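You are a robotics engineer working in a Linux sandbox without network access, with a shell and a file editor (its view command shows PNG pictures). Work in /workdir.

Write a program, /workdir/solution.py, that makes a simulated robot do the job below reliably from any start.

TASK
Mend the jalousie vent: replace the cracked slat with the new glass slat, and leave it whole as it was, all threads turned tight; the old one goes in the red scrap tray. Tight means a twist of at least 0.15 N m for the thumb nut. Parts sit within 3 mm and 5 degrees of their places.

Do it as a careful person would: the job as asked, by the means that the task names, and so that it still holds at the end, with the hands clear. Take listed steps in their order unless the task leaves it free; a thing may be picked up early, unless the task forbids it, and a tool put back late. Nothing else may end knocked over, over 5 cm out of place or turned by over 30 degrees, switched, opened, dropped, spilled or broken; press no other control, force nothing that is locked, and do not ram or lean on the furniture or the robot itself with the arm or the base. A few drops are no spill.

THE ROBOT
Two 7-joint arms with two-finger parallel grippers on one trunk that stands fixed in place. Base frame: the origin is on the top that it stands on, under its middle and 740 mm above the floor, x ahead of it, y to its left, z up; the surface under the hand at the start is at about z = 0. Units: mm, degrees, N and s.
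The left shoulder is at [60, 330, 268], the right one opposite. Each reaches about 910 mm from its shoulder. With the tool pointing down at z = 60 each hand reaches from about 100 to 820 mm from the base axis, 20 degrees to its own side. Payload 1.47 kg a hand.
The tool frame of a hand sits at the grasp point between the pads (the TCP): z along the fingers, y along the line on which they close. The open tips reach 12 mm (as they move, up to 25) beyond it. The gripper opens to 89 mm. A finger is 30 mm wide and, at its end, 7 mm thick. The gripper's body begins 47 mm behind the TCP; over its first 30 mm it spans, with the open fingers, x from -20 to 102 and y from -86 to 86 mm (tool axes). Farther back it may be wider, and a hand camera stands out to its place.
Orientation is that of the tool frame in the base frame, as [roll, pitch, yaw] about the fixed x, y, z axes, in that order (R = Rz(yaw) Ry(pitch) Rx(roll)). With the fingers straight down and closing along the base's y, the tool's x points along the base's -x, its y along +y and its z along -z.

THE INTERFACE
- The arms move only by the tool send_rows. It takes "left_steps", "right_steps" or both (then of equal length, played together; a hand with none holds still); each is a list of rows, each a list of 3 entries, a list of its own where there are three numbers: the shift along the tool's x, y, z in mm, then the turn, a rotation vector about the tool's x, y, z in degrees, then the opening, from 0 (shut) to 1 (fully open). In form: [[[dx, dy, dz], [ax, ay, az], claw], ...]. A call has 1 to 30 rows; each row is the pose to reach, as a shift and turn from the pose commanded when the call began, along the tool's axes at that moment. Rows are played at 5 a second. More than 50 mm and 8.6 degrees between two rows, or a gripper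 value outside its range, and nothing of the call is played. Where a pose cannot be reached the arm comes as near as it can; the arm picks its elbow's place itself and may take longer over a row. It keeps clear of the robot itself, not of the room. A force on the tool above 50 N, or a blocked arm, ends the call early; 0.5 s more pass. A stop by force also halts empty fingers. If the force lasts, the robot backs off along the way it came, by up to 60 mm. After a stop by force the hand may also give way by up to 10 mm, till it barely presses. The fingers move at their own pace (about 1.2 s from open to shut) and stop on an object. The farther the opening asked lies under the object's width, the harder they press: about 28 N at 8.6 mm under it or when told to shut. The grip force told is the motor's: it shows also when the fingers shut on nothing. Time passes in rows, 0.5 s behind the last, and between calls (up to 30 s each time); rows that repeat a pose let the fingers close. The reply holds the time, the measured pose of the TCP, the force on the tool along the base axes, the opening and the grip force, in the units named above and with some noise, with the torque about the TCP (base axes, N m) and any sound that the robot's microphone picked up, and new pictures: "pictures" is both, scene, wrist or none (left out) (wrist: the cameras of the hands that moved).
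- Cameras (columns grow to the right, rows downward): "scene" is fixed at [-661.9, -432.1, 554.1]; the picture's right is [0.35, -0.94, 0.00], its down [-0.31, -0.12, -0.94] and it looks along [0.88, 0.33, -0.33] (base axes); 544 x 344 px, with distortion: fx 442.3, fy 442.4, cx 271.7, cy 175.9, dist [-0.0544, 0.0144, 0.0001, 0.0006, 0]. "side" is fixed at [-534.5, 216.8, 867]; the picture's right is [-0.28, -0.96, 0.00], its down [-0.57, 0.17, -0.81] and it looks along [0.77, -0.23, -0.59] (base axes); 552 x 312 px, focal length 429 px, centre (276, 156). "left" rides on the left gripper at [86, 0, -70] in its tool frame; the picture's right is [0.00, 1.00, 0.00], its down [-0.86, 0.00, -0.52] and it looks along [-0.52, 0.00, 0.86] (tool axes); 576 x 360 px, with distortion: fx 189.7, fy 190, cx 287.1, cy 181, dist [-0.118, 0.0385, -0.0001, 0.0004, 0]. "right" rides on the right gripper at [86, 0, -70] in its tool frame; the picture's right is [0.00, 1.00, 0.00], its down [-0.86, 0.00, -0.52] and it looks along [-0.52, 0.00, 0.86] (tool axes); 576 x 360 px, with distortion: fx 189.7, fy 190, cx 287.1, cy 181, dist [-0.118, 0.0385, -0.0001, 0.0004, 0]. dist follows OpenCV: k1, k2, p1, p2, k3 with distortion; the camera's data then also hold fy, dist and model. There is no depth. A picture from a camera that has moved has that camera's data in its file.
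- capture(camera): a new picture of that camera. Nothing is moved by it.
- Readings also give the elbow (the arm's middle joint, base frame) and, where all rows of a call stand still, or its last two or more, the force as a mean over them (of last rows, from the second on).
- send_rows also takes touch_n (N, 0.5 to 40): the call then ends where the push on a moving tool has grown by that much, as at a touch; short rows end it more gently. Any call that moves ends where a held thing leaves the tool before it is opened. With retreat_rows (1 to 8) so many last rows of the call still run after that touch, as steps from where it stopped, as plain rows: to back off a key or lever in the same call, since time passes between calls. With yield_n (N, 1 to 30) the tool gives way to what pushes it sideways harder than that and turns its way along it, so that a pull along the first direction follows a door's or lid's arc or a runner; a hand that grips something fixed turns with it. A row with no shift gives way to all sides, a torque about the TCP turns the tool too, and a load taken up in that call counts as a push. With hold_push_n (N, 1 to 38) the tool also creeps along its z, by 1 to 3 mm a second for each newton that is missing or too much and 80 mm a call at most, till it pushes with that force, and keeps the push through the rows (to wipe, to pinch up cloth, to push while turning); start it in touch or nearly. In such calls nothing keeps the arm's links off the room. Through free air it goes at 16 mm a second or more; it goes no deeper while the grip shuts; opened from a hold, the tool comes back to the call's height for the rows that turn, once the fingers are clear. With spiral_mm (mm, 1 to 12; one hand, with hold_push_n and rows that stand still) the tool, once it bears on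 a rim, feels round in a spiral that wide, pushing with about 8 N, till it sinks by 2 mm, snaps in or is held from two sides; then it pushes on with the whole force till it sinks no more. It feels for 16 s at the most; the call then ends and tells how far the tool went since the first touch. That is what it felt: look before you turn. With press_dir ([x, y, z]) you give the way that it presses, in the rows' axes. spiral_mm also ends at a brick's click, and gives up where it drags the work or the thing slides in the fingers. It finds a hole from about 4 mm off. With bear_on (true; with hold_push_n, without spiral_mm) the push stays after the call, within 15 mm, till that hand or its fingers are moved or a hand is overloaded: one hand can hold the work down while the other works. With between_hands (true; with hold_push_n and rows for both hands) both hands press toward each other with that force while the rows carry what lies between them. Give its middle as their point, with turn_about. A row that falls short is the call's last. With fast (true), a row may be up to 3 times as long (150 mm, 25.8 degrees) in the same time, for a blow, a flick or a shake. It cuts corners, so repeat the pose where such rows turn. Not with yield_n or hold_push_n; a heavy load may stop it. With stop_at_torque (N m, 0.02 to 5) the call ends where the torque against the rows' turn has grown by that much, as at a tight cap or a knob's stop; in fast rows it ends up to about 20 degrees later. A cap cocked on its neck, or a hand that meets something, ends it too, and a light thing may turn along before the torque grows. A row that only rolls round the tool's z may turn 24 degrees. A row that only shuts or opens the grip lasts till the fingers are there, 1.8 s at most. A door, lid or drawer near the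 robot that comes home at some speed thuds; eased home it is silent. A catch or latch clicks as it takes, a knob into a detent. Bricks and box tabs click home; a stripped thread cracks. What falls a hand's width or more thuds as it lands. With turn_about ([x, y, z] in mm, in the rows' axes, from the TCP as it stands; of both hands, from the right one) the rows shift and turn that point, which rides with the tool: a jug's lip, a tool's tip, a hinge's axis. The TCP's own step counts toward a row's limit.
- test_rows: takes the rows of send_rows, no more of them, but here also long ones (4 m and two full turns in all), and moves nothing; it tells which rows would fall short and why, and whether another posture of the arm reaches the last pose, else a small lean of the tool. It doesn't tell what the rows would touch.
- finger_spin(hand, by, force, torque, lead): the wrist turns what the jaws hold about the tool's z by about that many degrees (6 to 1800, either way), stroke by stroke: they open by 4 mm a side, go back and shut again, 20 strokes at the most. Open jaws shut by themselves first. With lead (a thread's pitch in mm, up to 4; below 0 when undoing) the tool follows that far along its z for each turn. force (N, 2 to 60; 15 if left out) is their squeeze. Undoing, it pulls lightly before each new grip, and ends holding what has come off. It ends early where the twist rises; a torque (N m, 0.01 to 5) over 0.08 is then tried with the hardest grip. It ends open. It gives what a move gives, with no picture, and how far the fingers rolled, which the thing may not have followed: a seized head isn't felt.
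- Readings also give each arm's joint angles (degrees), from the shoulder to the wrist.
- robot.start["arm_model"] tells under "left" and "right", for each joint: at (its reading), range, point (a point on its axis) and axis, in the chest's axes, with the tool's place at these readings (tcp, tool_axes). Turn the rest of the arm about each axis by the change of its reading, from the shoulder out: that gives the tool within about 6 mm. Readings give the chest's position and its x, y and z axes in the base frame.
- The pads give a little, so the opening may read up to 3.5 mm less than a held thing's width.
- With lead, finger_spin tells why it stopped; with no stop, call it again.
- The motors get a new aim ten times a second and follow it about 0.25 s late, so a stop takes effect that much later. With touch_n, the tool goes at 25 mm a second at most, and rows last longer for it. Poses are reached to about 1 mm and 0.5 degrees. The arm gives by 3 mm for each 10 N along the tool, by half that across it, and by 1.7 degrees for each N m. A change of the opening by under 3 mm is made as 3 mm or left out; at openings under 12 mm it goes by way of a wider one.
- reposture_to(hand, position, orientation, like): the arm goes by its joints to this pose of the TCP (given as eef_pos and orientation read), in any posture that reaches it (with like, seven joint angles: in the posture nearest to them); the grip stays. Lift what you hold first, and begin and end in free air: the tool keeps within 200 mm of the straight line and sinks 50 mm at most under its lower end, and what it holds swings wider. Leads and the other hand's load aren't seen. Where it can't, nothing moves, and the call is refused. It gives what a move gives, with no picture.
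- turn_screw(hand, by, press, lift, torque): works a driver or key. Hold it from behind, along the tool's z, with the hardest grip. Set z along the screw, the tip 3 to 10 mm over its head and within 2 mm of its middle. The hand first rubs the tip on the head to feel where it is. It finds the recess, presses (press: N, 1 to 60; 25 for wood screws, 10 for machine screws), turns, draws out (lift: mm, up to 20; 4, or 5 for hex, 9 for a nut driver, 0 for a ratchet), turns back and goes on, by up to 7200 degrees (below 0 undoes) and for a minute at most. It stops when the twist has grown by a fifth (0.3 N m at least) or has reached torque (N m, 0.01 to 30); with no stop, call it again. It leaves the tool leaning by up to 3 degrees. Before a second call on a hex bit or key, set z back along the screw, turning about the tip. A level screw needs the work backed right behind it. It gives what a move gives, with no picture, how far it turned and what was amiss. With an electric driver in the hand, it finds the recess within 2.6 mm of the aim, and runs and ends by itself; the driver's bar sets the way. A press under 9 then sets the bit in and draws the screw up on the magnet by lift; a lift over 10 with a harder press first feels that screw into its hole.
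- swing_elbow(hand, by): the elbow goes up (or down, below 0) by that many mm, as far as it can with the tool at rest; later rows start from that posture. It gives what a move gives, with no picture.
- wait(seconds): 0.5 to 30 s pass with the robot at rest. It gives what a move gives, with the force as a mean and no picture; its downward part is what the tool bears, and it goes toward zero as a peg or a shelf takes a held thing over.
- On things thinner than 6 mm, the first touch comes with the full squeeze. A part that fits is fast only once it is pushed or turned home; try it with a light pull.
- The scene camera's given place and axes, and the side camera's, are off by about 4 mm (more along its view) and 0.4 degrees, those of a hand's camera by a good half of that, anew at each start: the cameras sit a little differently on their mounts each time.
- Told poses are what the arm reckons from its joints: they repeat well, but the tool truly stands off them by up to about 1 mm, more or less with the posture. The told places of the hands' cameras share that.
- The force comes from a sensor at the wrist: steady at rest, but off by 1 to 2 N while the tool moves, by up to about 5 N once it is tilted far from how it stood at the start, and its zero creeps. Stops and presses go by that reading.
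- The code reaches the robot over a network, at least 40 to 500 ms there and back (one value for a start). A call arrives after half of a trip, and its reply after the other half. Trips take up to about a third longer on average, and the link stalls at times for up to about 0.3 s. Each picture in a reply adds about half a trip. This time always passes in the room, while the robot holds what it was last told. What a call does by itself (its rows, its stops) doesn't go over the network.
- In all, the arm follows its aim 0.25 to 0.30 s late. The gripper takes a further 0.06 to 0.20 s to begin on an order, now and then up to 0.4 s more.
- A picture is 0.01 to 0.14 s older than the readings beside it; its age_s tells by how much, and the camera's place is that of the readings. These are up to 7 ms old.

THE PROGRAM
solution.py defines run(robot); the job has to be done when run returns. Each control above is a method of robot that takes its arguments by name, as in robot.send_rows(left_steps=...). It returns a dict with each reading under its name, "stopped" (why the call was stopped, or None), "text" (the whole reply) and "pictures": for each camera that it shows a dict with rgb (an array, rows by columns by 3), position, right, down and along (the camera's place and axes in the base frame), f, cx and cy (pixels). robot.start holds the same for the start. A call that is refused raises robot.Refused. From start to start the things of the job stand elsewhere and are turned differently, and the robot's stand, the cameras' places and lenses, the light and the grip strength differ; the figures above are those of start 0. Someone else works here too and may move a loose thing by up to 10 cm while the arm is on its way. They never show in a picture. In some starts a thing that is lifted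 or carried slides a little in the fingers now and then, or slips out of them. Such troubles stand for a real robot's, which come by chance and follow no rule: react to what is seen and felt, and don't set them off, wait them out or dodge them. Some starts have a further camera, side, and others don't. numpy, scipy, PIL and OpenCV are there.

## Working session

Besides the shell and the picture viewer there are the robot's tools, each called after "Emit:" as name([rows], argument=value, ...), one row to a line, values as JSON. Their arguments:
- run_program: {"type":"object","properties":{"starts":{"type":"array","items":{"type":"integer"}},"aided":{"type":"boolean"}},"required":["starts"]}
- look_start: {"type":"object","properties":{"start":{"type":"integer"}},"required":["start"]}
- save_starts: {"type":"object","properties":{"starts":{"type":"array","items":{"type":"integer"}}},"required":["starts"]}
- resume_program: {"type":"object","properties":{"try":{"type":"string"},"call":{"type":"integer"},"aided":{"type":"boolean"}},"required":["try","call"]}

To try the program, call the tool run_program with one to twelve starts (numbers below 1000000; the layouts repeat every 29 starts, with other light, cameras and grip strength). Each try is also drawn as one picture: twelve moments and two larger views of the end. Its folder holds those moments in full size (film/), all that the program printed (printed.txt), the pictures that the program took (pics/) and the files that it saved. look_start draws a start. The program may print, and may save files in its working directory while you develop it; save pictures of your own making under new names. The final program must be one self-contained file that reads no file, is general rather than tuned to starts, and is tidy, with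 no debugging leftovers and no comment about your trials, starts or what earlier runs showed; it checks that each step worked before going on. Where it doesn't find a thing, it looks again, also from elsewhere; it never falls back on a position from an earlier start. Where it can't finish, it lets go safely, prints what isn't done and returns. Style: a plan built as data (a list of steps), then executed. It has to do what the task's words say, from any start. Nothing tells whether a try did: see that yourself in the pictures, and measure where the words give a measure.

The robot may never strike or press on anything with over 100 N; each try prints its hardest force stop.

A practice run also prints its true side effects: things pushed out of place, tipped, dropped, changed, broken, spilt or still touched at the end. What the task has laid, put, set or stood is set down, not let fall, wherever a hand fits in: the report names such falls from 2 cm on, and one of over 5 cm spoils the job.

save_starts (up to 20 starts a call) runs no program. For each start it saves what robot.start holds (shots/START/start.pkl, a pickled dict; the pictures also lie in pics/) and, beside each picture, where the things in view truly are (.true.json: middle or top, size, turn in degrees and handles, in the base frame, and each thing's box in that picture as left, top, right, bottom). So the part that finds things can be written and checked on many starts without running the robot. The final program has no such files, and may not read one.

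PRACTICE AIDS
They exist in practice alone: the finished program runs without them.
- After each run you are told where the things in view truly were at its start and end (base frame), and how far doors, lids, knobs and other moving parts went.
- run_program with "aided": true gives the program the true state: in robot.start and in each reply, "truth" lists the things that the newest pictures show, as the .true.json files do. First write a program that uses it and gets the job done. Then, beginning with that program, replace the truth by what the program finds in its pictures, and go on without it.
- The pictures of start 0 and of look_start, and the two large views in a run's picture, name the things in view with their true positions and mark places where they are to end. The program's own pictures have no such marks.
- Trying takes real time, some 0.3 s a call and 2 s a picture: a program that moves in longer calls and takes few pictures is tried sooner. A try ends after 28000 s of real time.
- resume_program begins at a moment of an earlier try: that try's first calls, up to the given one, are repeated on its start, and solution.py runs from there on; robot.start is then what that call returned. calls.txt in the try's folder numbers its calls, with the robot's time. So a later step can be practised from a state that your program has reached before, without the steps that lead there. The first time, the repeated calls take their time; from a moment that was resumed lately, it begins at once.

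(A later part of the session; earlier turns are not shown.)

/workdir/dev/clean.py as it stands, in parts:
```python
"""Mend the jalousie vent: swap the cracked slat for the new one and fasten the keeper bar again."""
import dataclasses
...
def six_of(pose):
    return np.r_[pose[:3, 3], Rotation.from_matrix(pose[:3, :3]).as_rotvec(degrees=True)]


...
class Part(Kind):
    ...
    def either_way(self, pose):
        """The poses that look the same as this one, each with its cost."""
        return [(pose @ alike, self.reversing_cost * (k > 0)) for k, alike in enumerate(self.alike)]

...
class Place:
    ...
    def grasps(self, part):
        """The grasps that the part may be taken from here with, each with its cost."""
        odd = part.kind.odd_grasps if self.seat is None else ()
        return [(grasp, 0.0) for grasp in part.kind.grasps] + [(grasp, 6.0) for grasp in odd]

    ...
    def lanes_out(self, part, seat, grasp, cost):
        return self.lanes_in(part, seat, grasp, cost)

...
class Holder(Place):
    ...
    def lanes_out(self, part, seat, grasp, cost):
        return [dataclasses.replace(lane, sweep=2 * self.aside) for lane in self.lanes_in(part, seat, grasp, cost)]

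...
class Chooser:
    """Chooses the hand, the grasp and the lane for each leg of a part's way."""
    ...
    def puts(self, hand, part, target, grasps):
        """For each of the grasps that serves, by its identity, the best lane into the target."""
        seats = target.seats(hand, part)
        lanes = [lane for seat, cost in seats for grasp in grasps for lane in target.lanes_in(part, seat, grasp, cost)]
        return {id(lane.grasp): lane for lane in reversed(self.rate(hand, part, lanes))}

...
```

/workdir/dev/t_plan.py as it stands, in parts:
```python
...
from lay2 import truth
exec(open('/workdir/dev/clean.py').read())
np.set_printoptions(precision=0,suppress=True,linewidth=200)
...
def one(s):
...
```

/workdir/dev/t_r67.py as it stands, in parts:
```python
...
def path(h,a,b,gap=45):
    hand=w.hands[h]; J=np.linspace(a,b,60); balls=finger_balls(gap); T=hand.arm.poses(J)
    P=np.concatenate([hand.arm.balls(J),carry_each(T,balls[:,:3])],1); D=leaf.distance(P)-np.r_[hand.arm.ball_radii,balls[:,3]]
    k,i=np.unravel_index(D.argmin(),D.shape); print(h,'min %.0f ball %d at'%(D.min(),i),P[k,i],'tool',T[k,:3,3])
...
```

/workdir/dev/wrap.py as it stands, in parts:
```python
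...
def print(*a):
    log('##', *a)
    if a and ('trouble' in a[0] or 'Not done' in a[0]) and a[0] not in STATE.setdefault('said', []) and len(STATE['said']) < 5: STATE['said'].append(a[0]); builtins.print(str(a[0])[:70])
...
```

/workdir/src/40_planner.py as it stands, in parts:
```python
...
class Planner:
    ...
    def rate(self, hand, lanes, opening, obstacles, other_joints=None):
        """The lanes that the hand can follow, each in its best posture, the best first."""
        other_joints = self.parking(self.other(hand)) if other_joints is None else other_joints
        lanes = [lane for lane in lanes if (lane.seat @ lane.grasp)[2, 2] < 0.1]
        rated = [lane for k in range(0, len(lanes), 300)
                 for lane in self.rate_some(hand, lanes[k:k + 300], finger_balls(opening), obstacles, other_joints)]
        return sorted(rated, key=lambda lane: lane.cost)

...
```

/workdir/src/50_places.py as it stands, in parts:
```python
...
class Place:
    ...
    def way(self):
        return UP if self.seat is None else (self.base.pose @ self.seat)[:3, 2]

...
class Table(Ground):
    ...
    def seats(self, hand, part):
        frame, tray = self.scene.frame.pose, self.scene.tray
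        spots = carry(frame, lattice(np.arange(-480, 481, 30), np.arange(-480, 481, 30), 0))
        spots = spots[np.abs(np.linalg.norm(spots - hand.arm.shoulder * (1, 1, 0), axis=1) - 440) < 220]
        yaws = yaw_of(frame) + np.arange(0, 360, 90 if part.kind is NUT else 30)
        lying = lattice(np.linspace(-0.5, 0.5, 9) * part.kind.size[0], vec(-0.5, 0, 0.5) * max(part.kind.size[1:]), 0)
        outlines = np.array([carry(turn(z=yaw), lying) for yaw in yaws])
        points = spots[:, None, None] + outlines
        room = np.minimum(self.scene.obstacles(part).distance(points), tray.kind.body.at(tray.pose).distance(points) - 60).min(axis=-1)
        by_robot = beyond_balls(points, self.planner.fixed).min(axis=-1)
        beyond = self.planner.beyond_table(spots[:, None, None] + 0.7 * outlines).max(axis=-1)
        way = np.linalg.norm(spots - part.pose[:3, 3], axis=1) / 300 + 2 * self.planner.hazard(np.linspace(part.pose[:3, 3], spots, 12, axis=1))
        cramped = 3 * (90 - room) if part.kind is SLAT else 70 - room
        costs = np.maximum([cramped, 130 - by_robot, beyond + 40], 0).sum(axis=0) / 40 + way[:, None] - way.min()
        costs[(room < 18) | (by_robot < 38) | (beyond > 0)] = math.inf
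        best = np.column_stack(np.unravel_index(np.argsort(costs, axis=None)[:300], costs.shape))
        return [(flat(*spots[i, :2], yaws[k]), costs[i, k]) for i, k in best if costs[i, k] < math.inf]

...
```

```bash
cd /workdir; cat > /tmp/d3.py <<'E'
import sys; sys.path.insert(0,'/workdir/dev')
import t_plan as T
from t_plan import *
orig=Chooser.pick
def pick(self,part,target,pref):
    r=orig(self,part,target,pref)
    if r is None or part.name=='keeper bar':
        lanes = [lane for seat, cost in part.kind.either_way(part.pose) for grasp, more in part.place.grasps(part) for lane in part.place.lanes_out(part, seat, grasp, cost + more)]
        for hand in self.planner.hands.values():
            own=self.rate(hand,part,lanes)
            seats=target.seats(hand,part)
            print(hand.name,len(own),[round(l.cost,1) for l in own[:5]],len(seats),[(s[:2,3].round(),round(c,1)) for s,c in seats[:3]],[(s[:2,3].round(),round(c,1)) for s,c in seats[-2:]], len(self.puts(hand,part,target,{id(l.grasp):l.grasp for l in own[:25]}.values())))
        for t in self.scene.things: print(t.name, None if t.pose is None else six_of(t.pose))
    return r
Chooser.pick=pick
print(one(3))
E
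python3 /tmp/d3.py; cat src/40_planner.py
```

```text
left 2 [np.float64(0.0), np.float64(4.0)] 4 [(array([ 246., -302.]), np.float64(3.1)), (array([ 246., -302.]), np.float64(3.1)), (array([166., 137.]), np.float64(4.3))] [(array([166., 137.]), np.float64(4.3)), (array([166., 137.]), np.float64(4.3))] 0
right 0 [] 82 [(array([ 399., -387.]), np.float64(1.3)), (array([ 399., -387.]), np.float64(1.3)), (array([ 373., -402.]), np.float64(1.3))] [(array([ 306., -406.]), np.float64(4.7)), (array([ 306., -406.]), np.float64(4.7))] 0
vent [ 305. -164.    0.    0.    0.  -60.]
scrap tray [ 572. -539.    0.    0.    0.  -79.]
leaflet [553. -61.   0.   0.   0. -45.]
slat holder [150.  34.   0.   0.   0. -42.]
slat 1 [255. -77.  12.  30.   8.  29.]
slat 2 [ 283. -125.   12.   30.    8.   29.]
cracked slat [ 310. -173.   12.   30.    8.   29.]
slat 4 [ 338. -220.   12.   30.    8.   29.]
new slat [150.  34.  10.   0.   0.  48.]
keeper bar [ 305. -164.   80.    0.    0.  -60.]
first nut [259. 156.   0.   0.   0.  30.]
second nut [ 115. -135.    0.    0.    0.  -60.]
 3 13s 16 n57/36 v0.8 v0.0 R2/0 L1/2 FAIL take the keeper bar off: cannot unpack non-iterable NoneType object


# ---------------------------------------------------------------- planning moves

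# Balls that cover the camera mast between the arms.
MAST = np.array([(0, 0, 25, 48), (0, 0, 70, 42)] + [(x, 0, 100, 30) for x in (-80, -35, 10, 55)]
                + [(-5 - 0.25 * z, 0, 100 + z, 30) for z in range(40, 600, 45)], float)
ROOMY, TOO_CROWDED, ROOM_IN_TRANSIT = 0.6, 0.8, 55.0
# How far the robot keeps each ball of an arm and its hand from its other parts.
GUARD = np.r_[[22] * len(ARM_BALLS), 6, 6, 9, 9, 22, 14, 5]
# An idle arm is parked with its elbow tucked in, or leaning back if the work is at its foot.
TUCKED_IN, LEANING_BACK = vec(52, 17, -65, 72, 16, 100, -9), vec(46, -13, -38, 94, -8, 96, 8)
# For each joint: the range to keep within, and how far inside of it to stay by choice.
JOINT_LOW, JOINT_HIGH = vec(-150, -105, -150, 32, -150, -80, -142), vec(150, 105, 150, 165, 150, 160, 142)
JOINT_EASE = vec(50, 30, 70, 25, 60, 30, 15)
# Where the tool may stop on its way: so far above either end, and so much nearer to the shoulder.
LIFTS = (35, 0), (70, 0), (150, 0), (100, 90), (220, 60), (120, -70)


@dataclasses.dataclass
class Lane:
    """The tool's way in to a part's seat. It waits depth mm out along the way, which is given in the seat's frame."""
    seat: np.ndarray
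    grasp: np.ndarray
    local_way: np.ndarray
    depth: float
    cost: float = 0.0
    sweep: float = 0.0
    onward: tuple = ()
    joints: np.ndarray = None

    @property
    def way(self):
        return self.seat[:3, :3] @ self.local_way

    def out(self, distance):
        return self.seat @ shift(*self.local_way * distance)

    def tool(self, distance):
        return self.out(distance) @ self.grasp

    def poses(self):
        """The poses that the tool passes: from where it waits to the seat, the ends of its rolls there, and any onward ones."""
        rolls = (-0.25, -0.5, -0.25, 0, 0.25, 0.5) if self.sweep else ()
        return ([self.tool(self.depth * share) for share in (1, 0.5, 0)]
                + [self.tool(0) @ turn(z=self.sweep * share) for share in rolls] + list(self.onward))


def beyond_balls(points, balls):
    return (spatial.distance.cdist(points.reshape(-1, 3), balls[:, :3]) - balls[:, 3]).min(axis=1).reshape(points.shape[:-1])


def cheapest_chain(count, leg_cost):
    """The chain of stops from number 0 to number 1 that costs least, or None. A leg costs 1 more than leg_cost tells."""
    passed, queue = set(), [(1.0, True, (0,))]
    while queue:
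        cost, priced, chain = heapq.heappop(queue)
        if chain[-1] in passed or cost == math.inf:
            continue
        if not priced:
            heapq.heappush(queue, (cost + leg_cost(*chain[-2:]), True, chain))
        elif chain[-1] == 1:
            return chain
        else:
            passed.add(chain[-1])
            for stop in set(range(count)) - passed:
                heapq.heappush(queue, (cost + (stop != 1), False, chain + (stop,)))
    return None


class Planner:
    """Chooses postures and ways that keep the arms clear of the things, the robot and the room."""

    def __init__(self, scene, hands):
        self.scene, self.hands, self.shunned = scene, hands, []
        feet = np.array([hand.arm.shoulder * (1, 1, 0) for hand in hands.values()])
        self.own_ground = np.concatenate([foot + lattice((-47, 47), (-47, 47), 0) for foot in feet]
                                         + [[hand.pose[:3, 3] * (1, 1, 0)] for hand in hands.values()])
        self.parks = np.concatenate([hand.arm.balls(TUCKED_IN[None])[0, FOREARM:] for hand in hands.values()])
        self.fixed = np.concatenate([MAST] + [np.c_[hand.arm.ball_points, hand.arm.ball_radii][:FOOT] for hand in hands.values()])

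    def other(self, hand):
        return self.hands[OTHER[hand.name]]

    def parking(self, hand):
        frame = self.scene.frame
        hemmed_in = frame.pose is not None and FRAME.body.at(frame.pose).distance(hand.arm.shoulder[None] * (1, 1, 0))[0] < 140
        return LEANING_BACK if hemmed_in else TUCKED_IN

    def beyond_table(self, points, more=np.zeros((0, 3))):
        """How far the points lie outside the ground that the robot and the things are seen to stand on."""
        known = np.concatenate([self.own_ground, more] + [carry(thing.pose, thing.kind.skin) for thing in self.scene.standing()])
        sides = spatial.ConvexHull(known[:, :2]).equations
        return (points[..., :2] @ sides[:, :2].T + sides[:, 2]).max(axis=-1)

    def crowding(self, hand, joints, tool_balls, obstacles, other_joints, least_room=0.0):
        """For each posture and each part of the arm: 0 where it has the room that it wants, 1 where it touches.
        The last column tells likewise how far the arm swings out over the table's edge, where a wall or a post may be."""
        arm, other, other_fingers = hand.arm, self.other(hand).arm, finger_balls(self.other(hand).gap)
        tools, links = arm.poses(joints), len(ARM_BALLS)
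        points = np.concatenate([arm.balls(joints), carry_each(tools, tool_balls[:, :3])], axis=1)
        radii = np.r_[arm.ball_radii, tool_balls[:, 3]]
        room = np.r_[[40] * links, [15] * len(HAND_BALLS), tool_balls[:, 4]]
        others = np.r_[np.c_[other.balls(other_joints[None])[0], other.ball_radii + 4 * (np.arange(len(GUARD)) >= FOOT)],
                       np.c_[carry(other.poses(other_joints[None])[0], other_fingers[:, :3]), other_fingers[:, 3]]]
        robot = beyond_balls(points, others)
        robot[:, FOREARM:] = np.minimum(robot[:, FOREARM:], beyond_balls(points[:, FOREARM:], np.c_[arm.ball_points, arm.ball_radii][:FOOT]))
        robot = np.minimum(robot - np.r_[GUARD, [14] * len(tool_balls)], beyond_balls(points, MAST))
        things = np.minimum(points[..., 2] + 3, obstacles.distance(points) - 12 * (np.arange(len(radii)) < links))
        free = np.minimum((robot - radii) / np.maximum(room, least_room / 2.5), (things - radii) / np.maximum(room, least_room))
        beyond, behind = self.beyond_table(points, self.parks), 1.75 * (self.own_ground[:, 0].min() - points[..., 0] + radii - 10)
        beyond = np.c_[(beyond + radii - 10)[:, ELBOW:WRIST], beyond[:, WRIST:] - 10, behind[:, ELBOW:]].max(axis=1)
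        return np.maximum(np.c_[1 - free[:, FOOT:], np.tanh(beyond / 85)], 0)

    def strain(self, joints):
        """For each posture: 0 where it is easy, 1 or more where a joint is too near its end or the wrist too straight."""
        near_end = 1 - np.minimum(joints - JOINT_LOW, JOINT_HIGH - joints) / JOINT_EASE
        return np.maximum(np.c_[near_end, 1.3 - np.abs(joints[:, 5]) / 25], 0).max(axis=1)

    def rate(self, hand, lanes, opening, obstacles, other_joints=None):
        """The lanes that the hand can follow, each in its best posture, the best first."""
        other_joints = self.parking(self.other(hand)) if other_joints is None else other_joints
        lanes = [lane for lane in lanes if (lane.seat @ lane.grasp)[2, 2] < 0.1]
        rated = [lane for k in range(0, len(lanes), 300)
                 for lane in self.rate_some(hand, lanes[k:k + 300], finger_balls(opening), obstacles, other_joints)]
        return sorted(rated, key=lambda lane: lane.cost)

    def rate_some(self, hand, lanes, fingers, obstacles, other_joints):
        poses, sweeps = np.array([lane.poses() for lane in lanes]), np.array([lane.sweep for lane in lanes])
        first, numbers = hand.arm.postures(poses[:, 0])
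        joints, costs = first, np.square(first[:, [2, 4]] / 120).sum(axis=1) * 0.3
        for shunned in (posture for whose, posture in self.shunned if whose is hand):
            costs = costs + (1.5 + sweeps[numbers] / 100) * np.exp(-np.abs(first - shunned).mean(axis=1) / 15)
        for k in range(poses.shape[1]):
            if not len(joints):
                return []
            joints, miss = hand.arm.follow(joints, poses[numbers, k], 6)
            crowding, strain = self.crowding(hand, joints, fingers, obstacles, other_joints), self.strain(joints)
            costs = costs + (3 * crowding[:, :-1].max(axis=1) ** 2 + 5 * crowding[:, -1] ** 2 + 2 * strain ** 2) / poses.shape[1]
            able = (miss < 1) & (crowding.max(axis=1) < TOO_CROWDED) & (strain < 1)
            first, numbers, joints, costs = first[able], numbers[able], joints[able], costs[able]
        best = {numbers[i]: i for i in np.argsort(-costs)}
        return [dataclasses.replace(lanes[k], cost=lanes[k].cost + costs[i], joints=first[i]) for k, i in best.items()]

    def lifted(self, hand, joints, height, inward):
        """The posture with the tool that much higher and nearer to the shoulder, as far as the arm gets there."""
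        pose = hand.arm.poses(joints[None])[0]
        way = height * UP + inward * unit((hand.arm.shoulder - pose[:3, 3]) * (1, 1, 0))
        for share in np.linspace(0.2, 1, 5):
            further, miss = hand.arm.follow(joints[None], shift(*way * share) @ pose, 4)
            if miss[0] > 1 or self.strain(further)[0] > max(1, self.strain(joints[None])[0]):
                break
            joints = further[0]
        return joints

    def hazard(self, paths):
        """How much harm a part could come to on each path: it is best carried low, and well clear of the vent's opening."""
        over_opening = np.clip(self.scene.within_vent(paths) / 40 + 0.4, 0, 1)
        return paths[..., 2].max(axis=-1) / 100 + 2 * over_opening.mean(axis=-1)

    def route(self, hand, goal, limit):
        """The postures that lead to the goal by sweeps of the joints that keep the crowding under the limit, or None."""
        obstacles, balls = self.scene.obstacles(hand.load), finger_balls(hand.gap)
        if hand.load:
            balls = np.r_[balls, np.pad(carry(hand.load.local, hand.load.kind.skin), ((0, 0), (0, 2)))]

        def crowding_at(joints):
            return self.crowding(hand, np.array(joints), balls, obstacles, self.other(hand).joints, ROOM_IN_TRANSIT)

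        @functools.lru_cache(maxsize=None)
        def leg_cost(first, second):
            joints = np.linspace(stops[first], stops[second], 8 + int(np.abs(stops[second] - stops[first]).max() / 2.5))
            crowding, tools = crowding_at(joints), hand.arm.poses(joints)[:, :3, 3]
            wide = np.linalg.norm(tools - np.linspace(tools[0], tools[-1], len(tools)), axis=1).max() > 170
            low = tools[:, 2].min() < tools[[0, -1], 2].min() - 35
            ends = crowding[[0, -1]]
            blocked = np.any(crowding > np.maximum(limit, ends.max(axis=0) + np.r_[np.full(ends.shape[1] - 1, 0.05), 0.1]))
            fading = np.linalg.norm(tools[:, None] - tools[[0, -1]], axis=2)[..., None] / (3 * ROOM_IN_TRANSIT)
            cost = 10 * np.max(crowding - np.maximum(ends - fading, 0).max(axis=1)) + 2 * (first > 1) * ends[0].max() ** 2
            cost += self.hazard(tools) if hand.load else 0
            return math.inf if wide or low or blocked else cost

        stops, random = [hand.joints, goal], np.random.default_rng(len(self.shunned))
        batches = [[self.lifted(hand, end, *lift) for end in stops for lift in LIFTS] + [TUCKED_IN]]
        for count in (60, 150):
            shares = np.clip(random.uniform(-0.5, 1.5, (count, 1)), 0, 1)
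            batches.append(hand.joints + shares * (goal - hand.joints) + random.normal(0, 16, (count, 7)))
        most = np.r_[np.full(crowding_at(stops).shape[1] - 1, limit), max(limit, crowding_at(stops)[:, -1].max() + 0.03)]
        for batch in map(np.array, batches):
            stops += list(batch[np.all(crowding_at(batch) < most, axis=1) & (self.strain(batch) < max(1, *self.strain(np.array(stops))))])
            chain = cheapest_chain(len(stops), leg_cost)
            if chain:
                return [stops[k] for k in chain[1:]]
        return None

    def sweep(self, hand, goal, splits=3):
        """Sweeps the joints to the goal, in shorter legs if the robot won't do it in one."""
        try:
            hand.repose(hand.arm.poses(goal[None])[0], goal)
        except hand.robot.Refused:
            if not splits:
                raise
            self.sweep(hand, (hand.joints + goal) / 2, splits - 1)
            self.sweep(hand, goal, splits - 1)

    def travel(self, hand, goal):
        """Takes the arm into the goal's posture."""
        if np.abs(goal - hand.joints).max() < 6:
            hand.move(hand.arm.poses(goal[None])[0], pace=10)
            return
        route = self.route(hand, goal, ROOMY) or self.route(hand, goal, TOO_CROWDED)
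        if not route:
            self.shunned.append((hand, goal))
            raise Trouble(f"there is no clear way for the {hand.name} arm")
        for joints in route:
            self.sweep(hand, joints)

    def park(self, hand):
        if hand.parked is not self.parking(hand):
            self.travel(hand, self.parking(hand))
            hand.parked = self.parking(hand)
```

```bash
cd /workdir; cat dev/ed.py | head -20; python3 - <<'E'
import re
p='src/50_places.py'; s=open(p).read()
a='''        costs = np.maximum([cramped, 130 - by_robot, beyond + 40], 0).sum(axis=0) / 40 + way[:, None] - way.min()
        costs[(room < 18) | (by_robot < 38) | (beyond > 0)] = math.inf
'''
b='''        costs = np.maximum([cramped, 130 - by_robot, beyond + 40], 0).sum(axis=0) / 40 + 6 * (beyond > 0) + way[:, None] - way.min()
        costs[(room < 18) | (by_robot < 38) | (beyond > 60)] = math.inf
'''
assert a in s; open(p,'w').write(s.replace(a,b))
E
./build.sh; python3 /tmp/d3.py 2>&1 | cut -c1-260 | grep -v "^slat\|^cracked"
```

```text
def sub(f,a,b,n=1):
    f='/workdir/src/'+f if '/' not in f else f
    s=open(f).read(); assert s.count(a)>=1,(f,a); open(f,'w').write(s.replace(a,b) if n==0 else s.replace(a,b,n))
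def between(f,a,b,new):
    f='/workdir/src/'+f if '/' not in f else f
    s=open(f).read(); i=s.index(a); j=s.index(b,i) if b else len(s); open(f,'w').write(s[:i]+new+s[j:])
2090 solution.py
smoke ok
left 2 [np.float64(0.0), np.float64(4.0)] 36 [(array([ 246., -302.]), np.float64(3.1)), (array([ 246., -302.]), np.float64(3.1)), (array([166., 137.]), np.float64(4.3))] [(array([  63., -165.]), np.float64(11.4)), (array([  63., -165.]), np.float64(11.4))] 2
right 0 [] 182 [(array([ 399., -387.]), np.float64(1.3)), (array([ 399., -387.]), np.float64(1.3)), (array([ 373., -402.]), np.float64(1.3))] [(array([ 69., 185.]), np.float64(11.9)), (array([ 69., 185.]), np.float64(11.9))] 0
vent [ 305. -164.    0.    0.    0.  -60.]
scrap tray [ 572. -539.    0.    0.    0.  -79.]
leaflet [553. -61.   0.   0.   0. -45.]
new slat [150.  34.  10.   0.   0.  48.]
keeper bar [ 305. -164.   80.    0.    0.  -60.]
first nut [259. 156.   0.   0.   0.  30.]
second nut [ 115. -135.    0.    0.    0.  -60.]
left 4 [np.float64(2.0), np.float64(6.0), np.float64(8.0), np.float64(8.6)] 4 [(array([ 305., -164.]), 0.0), (array([ 305., -164.]), 4.0), (array([ 305., -164.]), 4.0)] [(array([ 305., -164.]), 4.0), (array([ 305., -164.]), 4.0)] 4
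right 14 [np.float64(0.0), np.float64(4.0), np.float64(6.0), np.float64(6.0), np.float64(6.0)] 4 [(array([ 305., -164.]), 0.0), (array([ 305., -164.]), 4.0), (array([ 305., -164.]), 4.0)] [(array([ 305., -164.]), 4.0), (array([ 305., -164.]), 4.0)] 6
vent [ 305. -164.    0.    0.    0.  -60.]
scrap tray [ 572. -539.    0.    0.    0.  -79.]
leaflet [553. -61.   0.   0.   0. -45.]
new slat [ 310. -173.   12.   30.    8.   29.]
keeper bar [374. 257.   0.   0.   0. -30.]
first nut [259. 156.   0.   0.   0.  30.]
second nut [ 115. -135.    0.    0.    0.  -60.]
 3 26s 50 n52/31 v0.8 v0.0 R2/0 L1/2 L0/12 R0/0b52 R0/0s70 L2/0 R0/2 L0/1
```

View /workdir/shots/3/pics/000_scene.png

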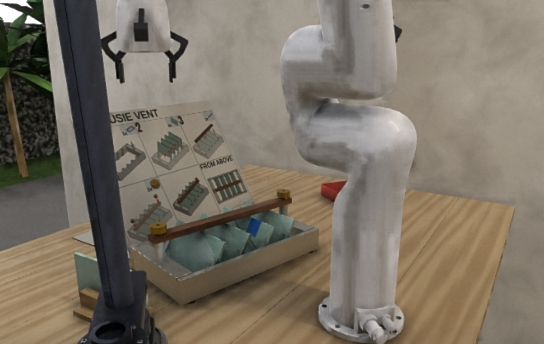

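Emit:
run_program(starts=[152,153,156,158,163,164,171,175,177,178])

```text
start 152: the program ran to its end; ended at 861 s after 452 calls; force stops 0; side effects: none; picture: runs/025_start152/film.png
truly, at the start (base frame, mm): jalousie frame middle [489.0, -53.0, 53.0], turned -39.0 degrees; glass slat middle [426.0, -2.0, 44.0], turned -39.0 degrees; glass slat middle [469.0, -37.0, 44.0], turned -39.0 degrees; glass slat middle [173.0, -27.0, 48.0], turned -12.0 degrees; glass slat middle [554.0, -106.0, 44.0], turned -39.0 degrees; keeper bar middle [489.0, -53.0, 87.0], turned -39.0 degrees; thumb nut middle [376.0, 38.0, 100.0], turned -39.0 degrees; thumb nut middle [601.0, -145.0, 100.0], turned -39.0 degrees; cracked slat middle [511.0, -72.0, 44.0], turned -39.0 degrees; red scrap tray top [807.0, 186.0, 4.0], turned -17.0 degrees; leaflet middle [481.0, 331.0, 133.0], turned -1.0 degrees; slat holder middle [173.0, -27.0, 17.0], turned -12.0 degrees
truly, at the end (base frame, mm): jalousie frame middle [488.0, -54.0, 53.0], turned -39.0 degrees; glass slat middle [425.0, -3.0, 44.0], turned -39.0 degrees; glass slat middle [468.0, -38.0, 44.0], turned -39.0 degrees; glass slat middle [510.0, -73.0, 44.0], turned 141.0 degrees; glass slat middle [553.0, -107.0, 44.0], turned -39.0 degrees; keeper bar middle [488.0, -54.0, 86.0], turned 141.0 degrees; thumb nut middle [375.0, 37.0, 100.0], turned -140.0 degrees; thumb nut middle [601.0, -145.0, 100.0], turned 63.0 degrees; cracked slat middle [814.0, 185.0, 7.0], turned -13.0 degrees; red scrap tray top [807.0, 186.0, 4.0], turned -17.0 degrees; leaflet middle [481.0, 331.0, 133.0], turned -1.0 degrees
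find the vent, the new slat and the scrap tray
stand the leaflet up, should it have toppled
find what was hidden
find the cracked slat
undo the first thumb nut
undo the second thumb nut
take the keeper bar off
lay the cracked slat in the scrap tray
fit the new slat
put the keeper bar back
  trouble: the keeper bar slipped out of the fingers
tighten the first thumb nut
  trouble: the first nut has moved
tighten the second thumb nut
The vent is mended.

start 153: the program ran to its end; ended at 781 s after 414 calls; force stops 0; side effects: none; picture: runs/025_start153/film.png
truly, at the start (base frame, mm): jalousie frame middle [209.0, -184.0, 53.0], turned -70.0 degrees; glass slat middle [181.0, -108.0, 44.0], turned -70.0 degrees; glass slat middle [200.0, -160.0, 44.0], turned -70.0 degrees; glass slat middle [115.0, 123.0, 48.0], turned -32.0 degrees; glass slat middle [238.0, -263.0, 44.0], turned -70.0 degrees; keeper bar middle [209.0, -184.0, 87.0], turned -70.0 degrees; thumb nut middle [159.0, -48.0, 100.0], turned -70.0 degrees; thumb nut middle [259.0, -320.0, 100.0], turned -70.0 degrees; cracked slat middle [219.0, -211.0, 44.0], turned -70.0 degrees; red scrap tray top [470.0, -468.0, 4.0], turned -59.0 degrees; leaflet middle [521.0, -44.0, 133.0], turned -30.0 degrees; scrap tray middle [470.0, -468.0, 18.0], turned -59.0 degrees
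truly, at the end (base frame, mm): jalousie frame middle [209.0, -183.0, 53.0], turned -70.0 degrees; glass slat middle [181.0, -107.0, 44.0], turned -70.0 degrees; glass slat middle [200.0, -159.0, 44.0], turned -70.0 degrees; glass slat middle [220.0, -210.0, 44.0], turned -70.0 degrees; glass slat middle [238.0, -262.0, 44.0], turned -70.0 degrees; keeper bar middle [210.0, -182.0, 86.0], turned -70.0 degrees; thumb nut middle [159.0, -47.0, 100.0], turned 36.0 degrees; thumb nut middle [259.0, -319.0, 100.0], turned 133.0 degrees; cracked slat middle [474.0, -476.0, 7.0], turned -62.0 degrees; red scrap tray top [469.0, -463.0, 4.0], turned -58.0 degrees; scrap tray middle [469.0, -463.0, 18.0], turned -58.0 degrees; leaflet middle [521.0, -44.0, 133.0], turned -30.0 degrees
find the vent, the new slat and the scrap tray
stand the leaflet up, should it have toppled
find what was hidden
find the cracked slat
undo the first thumb nut
undo the second thumb nut
take the keeper bar off
lay the cracked slat in the scrap tray
fit the new slat
put the keeper bar back
tighten the first thumb nut
tighten the second thumb nut
The vent is mended.

start 156: the program ran to its end; ended at 164 s after 170 calls; force stops 0; side effects: none; picture: runs/025_start156/film.png
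truly, at the start (base frame, mm): jalousie frame middle [302.0, 193.0, 53.0], turned -31.0 degrees; glass slat middle [233.0, 235.0, 44.0], turned -31.0 degrees; glass slat middle [280.0, 206.0, 44.0], turned -31.0 degrees; glass slat middle [326.0, 430.0, 48.0], turned -121.0 degrees; glass slat middle [374.0, 149.0, 44.0], turned -31.0 degrees; keeper bar middle [302.0, 193.0, 87.0], turned -31.0 degrees; thumb nut middle [178.0, 269.0, 100.0], turned -31.0 degrees; thumb nut middle [426.0, 117.0, 100.0], turned -31.0 degrees; cracked slat middle [327.0, 178.0, 44.0], turned -31.0 degrees; red scrap tray top [464.0, -277.0, 4.0], turned -125.0 degrees; slat holder middle [326.0, 430.0, 17.0], turned -121.0 degrees; leaflet middle [646.0, 151.0, 133.0], turned -102.0 degrees; scrap tray middle [464.0, -277.0, 18.0], turned -125.0 degrees
truly, at the end (base frame, mm): jalousie frame middle [302.0, 193.0, 53.0], turned -31.0 degrees; glass slat middle [233.0, 235.0, 44.0], turned -31.0 degrees; glass slat middle [280.0, 206.0, 44.0], turned -31.0 degrees; glass slat middle [326.0, 430.0, 48.0], turned -121.0 degrees; glass slat middle [374.0, 149.0, 44.0], turned -31.0 degrees; keeper bar middle [302.0, 193.0, 87.0], turned -31.0 degrees; thumb nut middle [178.0, 269.0, 100.0], turned -31.0 degrees; thumb nut middle [426.0, 117.0, 100.0], turned -31.0 degrees; cracked slat middle [327.0, 178.0, 44.0], turned -31.0 degrees; red scrap tray top [464.0, -277.0, 4.0], turned -125.0 degrees; leaflet middle [646.0, 151.0, 133.0], turned -102.0 degrees; scrap tray middle [464.0, -277.0, 18.0], turned -125.0 degrees
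find the vent, the new slat and the scrap tray
  trouble: the right hand stopped in row 8 (right hand): the arm was blocked (forearm on something outside); the commanded pose is now the measured one
  trouble: the right hand stopped in row 7 (right hand): the arm was blocked (forearm on something outside); the commanded pose is now the measured one
  trouble: the right hand stopped in row 7 (right hand): the arm was blocked; the commanded pose is now the measured one
  trouble: the right hand stopped in row 7 (right hand): the arm was blocked; the commanded pose is now the measured one
  trouble: the right hand stopped in row 8 (right hand): the arm was blocked (forearm on something outside); the commanded pose is now the measured one
  trouble: the right hand stopped in row 7 (right hand): the arm was blocked (forearm on something outside); the commanded pose is now the measured one
  trouble: the right hand stopped in row 7 (right hand): the arm was blocked (forearm on something outside); the commanded pose is now the measured one
  trouble: the right hand stopped in row 7 (right hand): the arm was blocked (forearm on something outside); the commanded pose is now the measured one
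  trouble: the right hand stopped in row 7 (right hand): the arm was blocked (forearm on something outside); the commanded pose is now the measured one
  trouble: the right hand stopped in row 7 (right hand): the arm was blocked (forearm on something outside); the commanded pose is now the measured one
  trouble: the right hand stopped in row 7 (right hand): the arm was blocked (forearm on something outside); the commanded pose is now the measured one
  trouble: the right hand stopped in row 8 (right hand): the arm was blocked (forearm on something outside); the commanded pose is now the measured one
  trouble: the right hand stopped in row 7 (right hand): the arm was blocked; the commanded pose is now the measured one
  trouble: the right hand stopped in row 7 (right hand): the arm was blocked (forearm on something outside); the commanded pose is now the measured one
Not done: find the vent, the new slat and the scrap tray; stand the leaflet up, should it have toppled; find what was hidden; find the cracked slat; undo the first thumb nut; undo the second thumb nut; take the keeper bar off; lay the cracked slat in the scrap tray; fit the new slat; put the keeper bar back; tighten the first thumb nut; tighten the second thumb nut.

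start 158: the program ran to its end; ended at 944 s after 423 calls; force stops 0; side effects: none; picture: runs/025_start158/film.png
truly, at the start (base frame, mm): jalousie frame middle [494.0, 3.0, 53.0], turned -27.0 degrees; glass slat middle [422.0, 40.0, 44.0], turned -27.0 degrees; glass slat middle [471.0, 14.0, 44.0], turned -27.0 degrees; glass slat middle [179.0, 86.0, 48.0], turned 3.0 degrees; glass slat middle [569.0, -36.0, 44.0], turned -27.0 degrees; keeper bar middle [494.0, 3.0, 87.0], turned -27.0 degrees; thumb nut middle [365.0, 69.0, 100.0], turned -27.0 degrees; thumb nut middle [623.0, -64.0, 100.0], turned -27.0 degrees; cracked slat middle [520.0, -11.0, 44.0], turned -27.0 degrees; red scrap tray top [853.0, 166.0, 4.0], turned 3.0 degrees; leaflet middle [546.0, 328.0, 133.0], turned 4.0 degrees; slat holder middle [179.0, 86.0, 17.0], turned 3.0 degrees
truly, at the end (base frame, mm): jalousie frame middle [494.0, 2.0, 53.0], turned -27.0 degrees; glass slat middle [422.0, 39.0, 44.0], turned -27.0 degrees; glass slat middle [471.0, 14.0, 44.0], turned -27.0 degrees; glass slat middle [520.0, -11.0, 44.0], turned -27.0 degrees; glass slat middle [569.0, -37.0, 44.0], turned -27.0 degrees; keeper bar middle [494.0, 2.0, 86.0], turned -27.0 degrees; thumb nut middle [365.0, 68.0, 100.0], turned 77.0 degrees; thumb nut middle [623.0, -65.0, 100.0], turned -160.0 degrees; cracked slat middle [852.0, 163.0, 7.0], turned 168.0 degrees; red scrap tray top [849.0, 165.0, 4.0], turned 1.0 degrees; leaflet middle [546.0, 328.0, 133.0], turned 4.0 degrees
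find the vent, the new slat and the scrap tray
stand the leaflet up, should it have toppled
find what was hidden
find the cracked slat
undo the first thumb nut
undo the second thumb nut
take the keeper bar off
lay the cracked slat in the scrap tray
fit the new slat
put the keeper bar back
tighten the first thumb nut
tighten the second thumb nut
The vent is mended.

start 163: the program ran to its end; ended at 1106 s after 530 calls; force stops 0; side effects: none; picture: runs/025_start163/film.png
truly, at the start (base frame, mm): jalousie frame middle [374.0, -17.0, 53.0], turned 5.0 degrees; glass slat middle [293.0, -23.0, 44.0], turned 5.0 degrees; glass slat middle [348.0, -19.0, 44.0], turned 5.0 degrees; glass slat middle [135.0, 11.0, 48.0], turned -23.0 degrees; glass slat middle [458.0, -10.0, 44.0], turned 5.0 degrees; keeper bar middle [374.0, -17.0, 87.0], turned 5.0 degrees; thumb nut middle [229.0, -28.0, 100.0], turned 5.0 degrees; thumb nut middle [518.0, -5.0, 100.0], turned 4.0 degrees; cracked slat middle [403.0, -15.0, 44.0], turned 5.0 degrees; red scrap tray top [784.0, 128.0, 4.0], turned -9.0 degrees; leaflet middle [431.0, 112.0, 128.0], turned -165.0 degrees; slat holder middle [135.0, 11.0, 17.0], turned -23.0 degrees
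truly, at the end (base frame, mm): jalousie frame middle [373.0, -17.0, 53.0], turned 5.0 degrees; glass slat middle [292.0, -23.0, 44.0], turned 5.0 degrees; glass slat middle [347.0, -19.0, 44.0], turned 5.0 degrees; glass slat middle [402.0, -14.0, 44.0], turned 5.0 degrees; glass slat middle [457.0, -10.0, 44.0], turned 5.0 degrees; keeper bar middle [373.0, -17.0, 86.0], turned 4.0 degrees; thumb nut middle [228.0, -28.0, 100.0], turned -6.0 degrees; thumb nut middle [517.0, -5.0, 100.0], turned -114.0 degrees; cracked slat middle [789.0, 126.0, 7.0], turned -4.0 degrees; red scrap tray top [784.0, 128.0, 4.0], turned -9.0 degrees; leaflet middle [396.0, 301.0, 133.0], turned -167.0 degrees
find the vent, the new slat and the scrap tray
stand the leaflet up, should it have toppled
find what was hidden
find the cracked slat
undo the first thumb nut
undo the second thumb nut
take the keeper bar off
lay the cracked slat in the scrap tray
fit the new slat
put the keeper bar back
tighten the first thumb nut
tighten the second thumb nut
  trouble: the second nut slipped out of the fingers
  trouble: the second nut can't be put there as it is held
  trouble: the second nut has to be taken anew
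The vent is mended.

start 164: the program ran to its end; ended at 228 s after 169 calls; force stops 0; side effects: none; picture: runs/025_start164/film.png
truly, at the start (base frame, mm): jalousie frame middle [275.0, 207.0, 53.0], turned -76.0 degrees; glass slat middle [256.0, 285.0, 44.0], turned -76.0 degrees; glass slat middle [269.0, 232.0, 44.0], turned -76.0 degrees; glass slat middle [251.0, 518.0, 48.0], turned -126.0 degrees; glass slat middle [295.0, 125.0, 44.0], turned -76.0 degrees; keeper bar middle [275.0, 207.0, 87.0], turned -76.0 degrees; thumb nut middle [241.0, 348.0, 100.0], turned -76.0 degrees; thumb nut middle [310.0, 66.0, 100.0], turned -76.0 degrees; cracked slat middle [282.0, 179.0, 44.0], turned -76.0 degrees; red scrap tray top [291.0, -231.0, 4.0], turned -104.0 degrees; leaflet middle [618.0, 180.0, 133.0], turned -90.0 degrees; slat holder middle [251.0, 518.0, 17.0], turned -126.0 degrees; scrap tray middle [291.0, -231.0, 18.0], turned -104.0 degrees
truly, at the end (base frame, mm): jalousie frame middle [275.0, 207.0, 53.0], turned -76.0 degrees; glass slat middle [256.0, 285.0, 44.0], turned -76.0 degrees; glass slat middle [269.0, 232.0, 44.0], turned -76.0 degrees; glass slat middle [251.0, 518.0, 48.0], turned -126.0 degrees; glass slat middle [295.0, 125.0, 44.0], turned -76.0 degrees; keeper bar middle [275.0, 207.0, 87.0], turned -76.0 degrees; thumb nut middle [241.0, 348.0, 100.0], turned -76.0 degrees; thumb nut middle [310.0, 66.0, 100.0], turned -76.0 degrees; cracked slat middle [282.0, 179.0, 44.0], turned -76.0 degrees; red scrap tray top [291.0, -231.0, 4.0], turned -104.0 degrees; leaflet middle [618.0, 180.0, 133.0], turned -90.0 degrees
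ay
  trouble: the right hand stopped in row 5 (right hand): the arm was blocked (forearm on something outside); the commanded pose is now the measured one
  trouble: the right hand stopped in row 4 (right hand): the arm was blocked (forearm on something outside); the commanded pose is now the measured one
  trouble: the right hand stopped in row 5 (right hand): the arm was blocked (forearm on something outside); the commanded pose is now the measured one
  trouble: the right hand stopped in row 4 (right hand): the arm was blocked (forearm on something outside); the commanded pose is now the measured one
  trouble: the right hand stopped in row 5 (right hand): the arm was blocked (forearm on something outside); the commanded pose is now the measured one
  trouble: the right hand stopped in row 4 (right hand): the arm was blocked (forearm on something outside); the commanded pose is now the measured one
  trouble: the right hand stopped in row 5 (right hand): the arm was blocked (forearm on something outside); the commanded pose is now the measured one
  trouble: the right hand stopped in row 4 (right hand): the arm was blocked (forearm on something outside); the commanded pose is now the measured one
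  trouble: the right hand stopped in row 5 (right hand): the arm was blocked (forearm on something outside); the commanded pose is now the measured one
  trouble: the right hand stopped in row 4 (right hand): the arm was blocked (forearm on something outside); the commanded pose is now the measured one
  trouble: the right hand stopped in row 5 (right hand): the arm was blocked (forearm on something outside); the commanded pose is now the measured one
  trouble: the right hand stopped in row 5 (right hand): the arm was blocked (forearm on something outside); the commanded pose is now the measured one
  trouble: the right hand stopped in row 5 (right hand): the arm was blocked (forearm on something outside); the commanded pose is now the measured one
  trouble: the right hand stopped in row 5 (right hand): the arm was blocked (forearm on something outside); the commanded pose is now the measured one
Not done: find the vent, the new slat and the scrap tray; stand the leaflet up, should it have toppled; find what was hidden; find the cracked slat; undo the first thumb nut; undo the second thumb nut; take the keeper bar off; lay the cracked slat in the scrap tray; fit the new slat; put the keeper bar back; tighten the first thumb nut; tighten the second thumb nut.

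start 171: the program ran to its end; ended at 935 s after 475 calls; force stops 0; side effects: none; picture: runs/025_start171/film.png
truly, at the start (base frame, mm): jalousie frame middle [464.0, 1.0, 53.0], turned 45.0 degrees; glass slat middle [407.0, -56.0, 44.0], turned 45.0 degrees; glass slat middle [446.0, -17.0, 44.0], turned 45.0 degrees; glass slat middle [207.0, 94.0, 48.0], turned -33.0 degrees; glass slat middle [524.0, 61.0, 44.0], turned 45.0 degrees; keeper bar middle [464.0, 1.0, 87.0], turned 45.0 degrees; thumb nut middle [362.0, -101.0, 100.0], turned 45.0 degrees; thumb nut middle [567.0, 104.0, 100.0], turned 45.0 degrees; cracked slat middle [485.0, 22.0, 44.0], turned 45.0 degrees; red scrap tray top [885.0, -65.0, 4.0], turned -23.0 degrees; slat holder middle [207.0, 94.0, 17.0], turned -33.0 degrees; leaflet middle [617.0, 308.0, 133.0], turned -2.0 degrees
truly, at the end (base frame, mm): jalousie frame middle [463.0, 0.0, 53.0], turned 45.0 degrees; glass slat middle [406.0, -57.0, 44.0], turned 45.0 degrees; glass slat middle [445.0, -18.0, 44.0], turned 45.0 degrees; glass slat middle [484.0, 20.0, 44.0], turned 45.0 degrees; glass slat middle [523.0, 59.0, 44.0], turned 45.0 degrees; keeper bar middle [463.0, -1.0, 86.0], turned 45.0 degrees; thumb nut middle [360.0, -103.0, 100.0], turned 36.0 degrees; thumb nut middle [566.0, 102.0, 100.0], turned 136.0 degrees; cracked slat middle [885.0, -63.0, 7.0], turned 3.0 degrees; red scrap tray top [882.0, -64.0, 4.0], turned -24.0 degrees; leaflet middle [617.0, 308.0, 133.0], turned -2.0 degrees
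find the vent, the new slat and the scrap tray
stand the leaflet up, should it have toppled
find what was hidden
find the cracked slat
undo the first thumb nut
undo the second thumb nut
take the keeper bar off
lay the cracked slat in the scrap tray
  trouble: the left arm falls short
fit the new slat
put the keeper bar back
tighten the first thumb nut
tighten the second thumb nut
  trouble: the second nut isn't where it was seen
The vent is mended.

start 175: the program ran to its end; ended at 896 s after 452 calls; force stops 0; side effects: none; picture: runs/025_start175/film.png
truly, at the start (base frame, mm): jalousie frame middle [491.0, -16.0, 53.0], turned -10.0 degrees; glass slat middle [411.0, -2.0, 44.0], turned -10.0 degrees; glass slat middle [465.0, -11.0, 44.0], turned -10.0 degrees; glass slat middle [205.0, -60.0, 48.0], turned 34.0 degrees; glass slat middle [574.0, -30.0, 44.0], turned -10.0 degrees; keeper bar middle [491.0, -16.0, 87.0], turned -10.0 degrees; thumb nut middle [348.0, 9.0, 100.0], turned -10.0 degrees; thumb nut middle [634.0, -41.0, 100.0], turned -10.0 degrees; cracked slat middle [520.0, -21.0, 44.0], turned -10.0 degrees; red scrap tray top [890.0, 70.0, 4.0], turned 30.0 degrees; leaflet middle [551.0, 236.0, 133.0], turned 3.0 degrees
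truly, at the end (base frame, mm): jalousie frame middle [491.0, -18.0, 53.0], turned -10.0 degrees; glass slat middle [411.0, -4.0, 44.0], turned -10.0 degrees; glass slat middle [465.0, -14.0, 44.0], turned -10.0 degrees; glass slat middle [520.0, -23.0, 44.0], turned 170.0 degrees; glass slat middle [574.0, -33.0, 44.0], turned -10.0 degrees; keeper bar middle [490.0, -18.0, 86.0], turned -11.0 degrees; thumb nut middle [348.0, 7.0, 100.0], turned -154.0 degrees; thumb nut middle [634.0, -44.0, 100.0], turned 29.0 degrees; cracked slat middle [889.0, 73.0, 7.0], turned 36.0 degrees; red scrap tray top [885.0, 69.0, 4.0], turned 31.0 degrees; leaflet middle [551.0, 236.0, 133.0], turned 3.0 degrees
find the vent, the new slat and the scrap tray
stand the leaflet up, should it have toppled
find what was hidden
find the cracked slat
undo the first thumb nut
undo the second thumb nut
take the keeper bar off
lay the cracked slat in the scrap tray
fit the new slat
put the keeper bar back
tighten the first thumb nut
tighten the second thumb nut
The vent is mended.

start 177: the program ran to its end; ended at 2777 s after 1070 calls; force stops 0; side effects: none; picture: runs/025_start177/film.png
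truly, at the start (base frame, mm): jalousie frame middle [305.0, -164.0, 53.0], turned -60.0 degrees; glass slat middle [264.0, -94.0, 44.0], turned -60.0 degrees; glass slat middle [292.0, -142.0, 44.0], turned -60.0 degrees; glass slat middle [150.0, 34.0, 48.0], turned -42.0 degrees; glass slat middle [347.0, -237.0, 44.0], turned -60.0 degrees; keeper bar middle [305.0, -164.0, 87.0], turned -60.0 degrees; thumb nut middle [232.0, -38.0, 100.0], turned -60.0 degrees; thumb nut middle [377.0, -290.0, 100.0], turned -60.0 degrees; cracked slat middle [319.0, -189.0, 44.0], turned -60.0 degrees; red scrap tray top [572.0, -539.0, 4.0], turned -79.0 degrees; leaflet middle [553.0, -61.0, 133.0], turned -45.0 degrees; scrap tray middle [572.0, -539.0, 18.0], turned -79.0 degrees; slat holder middle [150.0, 34.0, 17.0], turned -42.0 degrees
truly, at the end (base frame, mm): 
find the vent, the new slat and the scrap tray
stand the leaflet up, should it have toppled
find what was hidden
find the cracked slat
undo the first thumb nut
undo the second thumb nut
take the keeper bar off
lay the cracked slat in the scrap tray
fit the new slat
put the keeper bar back
  trouble: something is in the way
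  trouble: the keeper bar has moved
tighten the first thumb nut
  trouble: the first nut slipped out of the fingers
tighten the second thumb nut
  trouble: the left arm falls short
  trouble: the left hand is caught
  trouble: the left arm falls short
  trouble: the left arm falls short
  trouble: the second nut can't be found
  trouble: the second nut can't be found
  trouble: the second nut can't be found
  trouble: the second nut can't be found
lay the first nut aside
  trouble: the first nut slipped out of the fingers
lay the keeper bar aside
lay the slat 4 aside
lay the second nut aside
  trouble: neither hand can take the second nut as it lies
  trouble: neither hand can get at the second nut
  trouble: neither hand can get at the second nut
  trouble: neither hand can get at the second nut
  trouble: neither hand can get at the second nut
  trouble: neither hand can get at the second nut
  trouble: neither hand can get at the second nut
  trouble: neither hand can get at the second nut
  trouble: neither hand can get at the second nut
  trouble: neither hand can get at the second nut
  trouble: the second nut can't be found
  trouble: neither hand can get at the second nut
  trouble: neither hand can get at the second nut
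  trouble: neither hand can get at the second nut
Not done: lay the second nut aside; put the slat 4 back; put the keeper bar back; put the first nut back; tighten the second thumb nut.

start 178: the program ran to its end; ended at 1120 s after 562 calls; force stops 0; side effects: none; picture: runs/025_start178/film.png
truly, at the start (base frame, mm): jalousie frame middle [554.0, -101.0, 53.0], turned -8.0 degrees; glass slat middle [474.0, -89.0, 44.0], turned -8.0 degrees; glass slat middle [529.0, -97.0, 44.0], turned -8.0 degrees; glass slat middle [246.0, -72.0, 48.0], turned -5.0 degrees; glass slat middle [638.0, -113.0, 44.0], turned -8.0 degrees; keeper bar middle [554.0, -101.0, 87.0], turned -8.0 degrees; thumb nut middle [411.0, -80.0, 100.0], turned -8.0 degrees; thumb nut middle [698.0, -121.0, 100.0], turned -8.0 degrees; cracked slat middle [583.0, -105.0, 44.0], turned -8.0 degrees; red scrap tray top [871.0, 157.0, 4.0], turned 6.0 degrees; leaflet middle [446.0, 296.0, 133.0], turned -5.0 degrees; slat holder middle [246.0, -72.0, 17.0], turned -5.0 degrees
truly, at the end (base frame, mm): jalousie frame middle [554.0, -101.0, 53.0], turned -8.0 degrees; glass slat middle [474.0, -89.0, 44.0], turned -8.0 degrees; glass slat middle [528.0, -97.0, 44.0], turned -8.0 degrees; glass slat middle [582.0, -105.0, 44.0], turned 172.0 degrees; glass slat middle [637.0, -113.0, 44.0], turned -8.0 degrees; keeper bar middle [554.0, -101.0, 86.0], turned -8.0 degrees; thumb nut middle [410.0, -80.0, 100.0], turned -173.0 degrees; thumb nut middle [697.0, -121.0, 100.0], turned 8.0 degrees; cracked slat middle [818.0, 152.0, 7.0], turned 180.0 degrees; red scrap tray top [809.0, 153.0, 4.0], turned 4.0 degrees; leaflet middle [446.0, 296.0, 133.0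], turned -5.0 degrees
find the vent, the new slat and the scrap tray
stand the leaflet up, should it have toppled
find what was hidden
find the cracked slat
undo the first thumb nut
undo the second thumb nut
take the keeper bar off
lay the cracked slat in the scrap tray
  trouble: the cracked slat has slid in the fingers
  trouble: something is in the way
  trouble: the scrap tray has moved
  trouble: something is in the way
  trouble: the cracked slat has to be taken anew
  trouble: the scrap tray has moved
fit the new slat
put the keeper bar back
tighten the first thumb nut
tighten the second thumb nut
The vent is mended.
```

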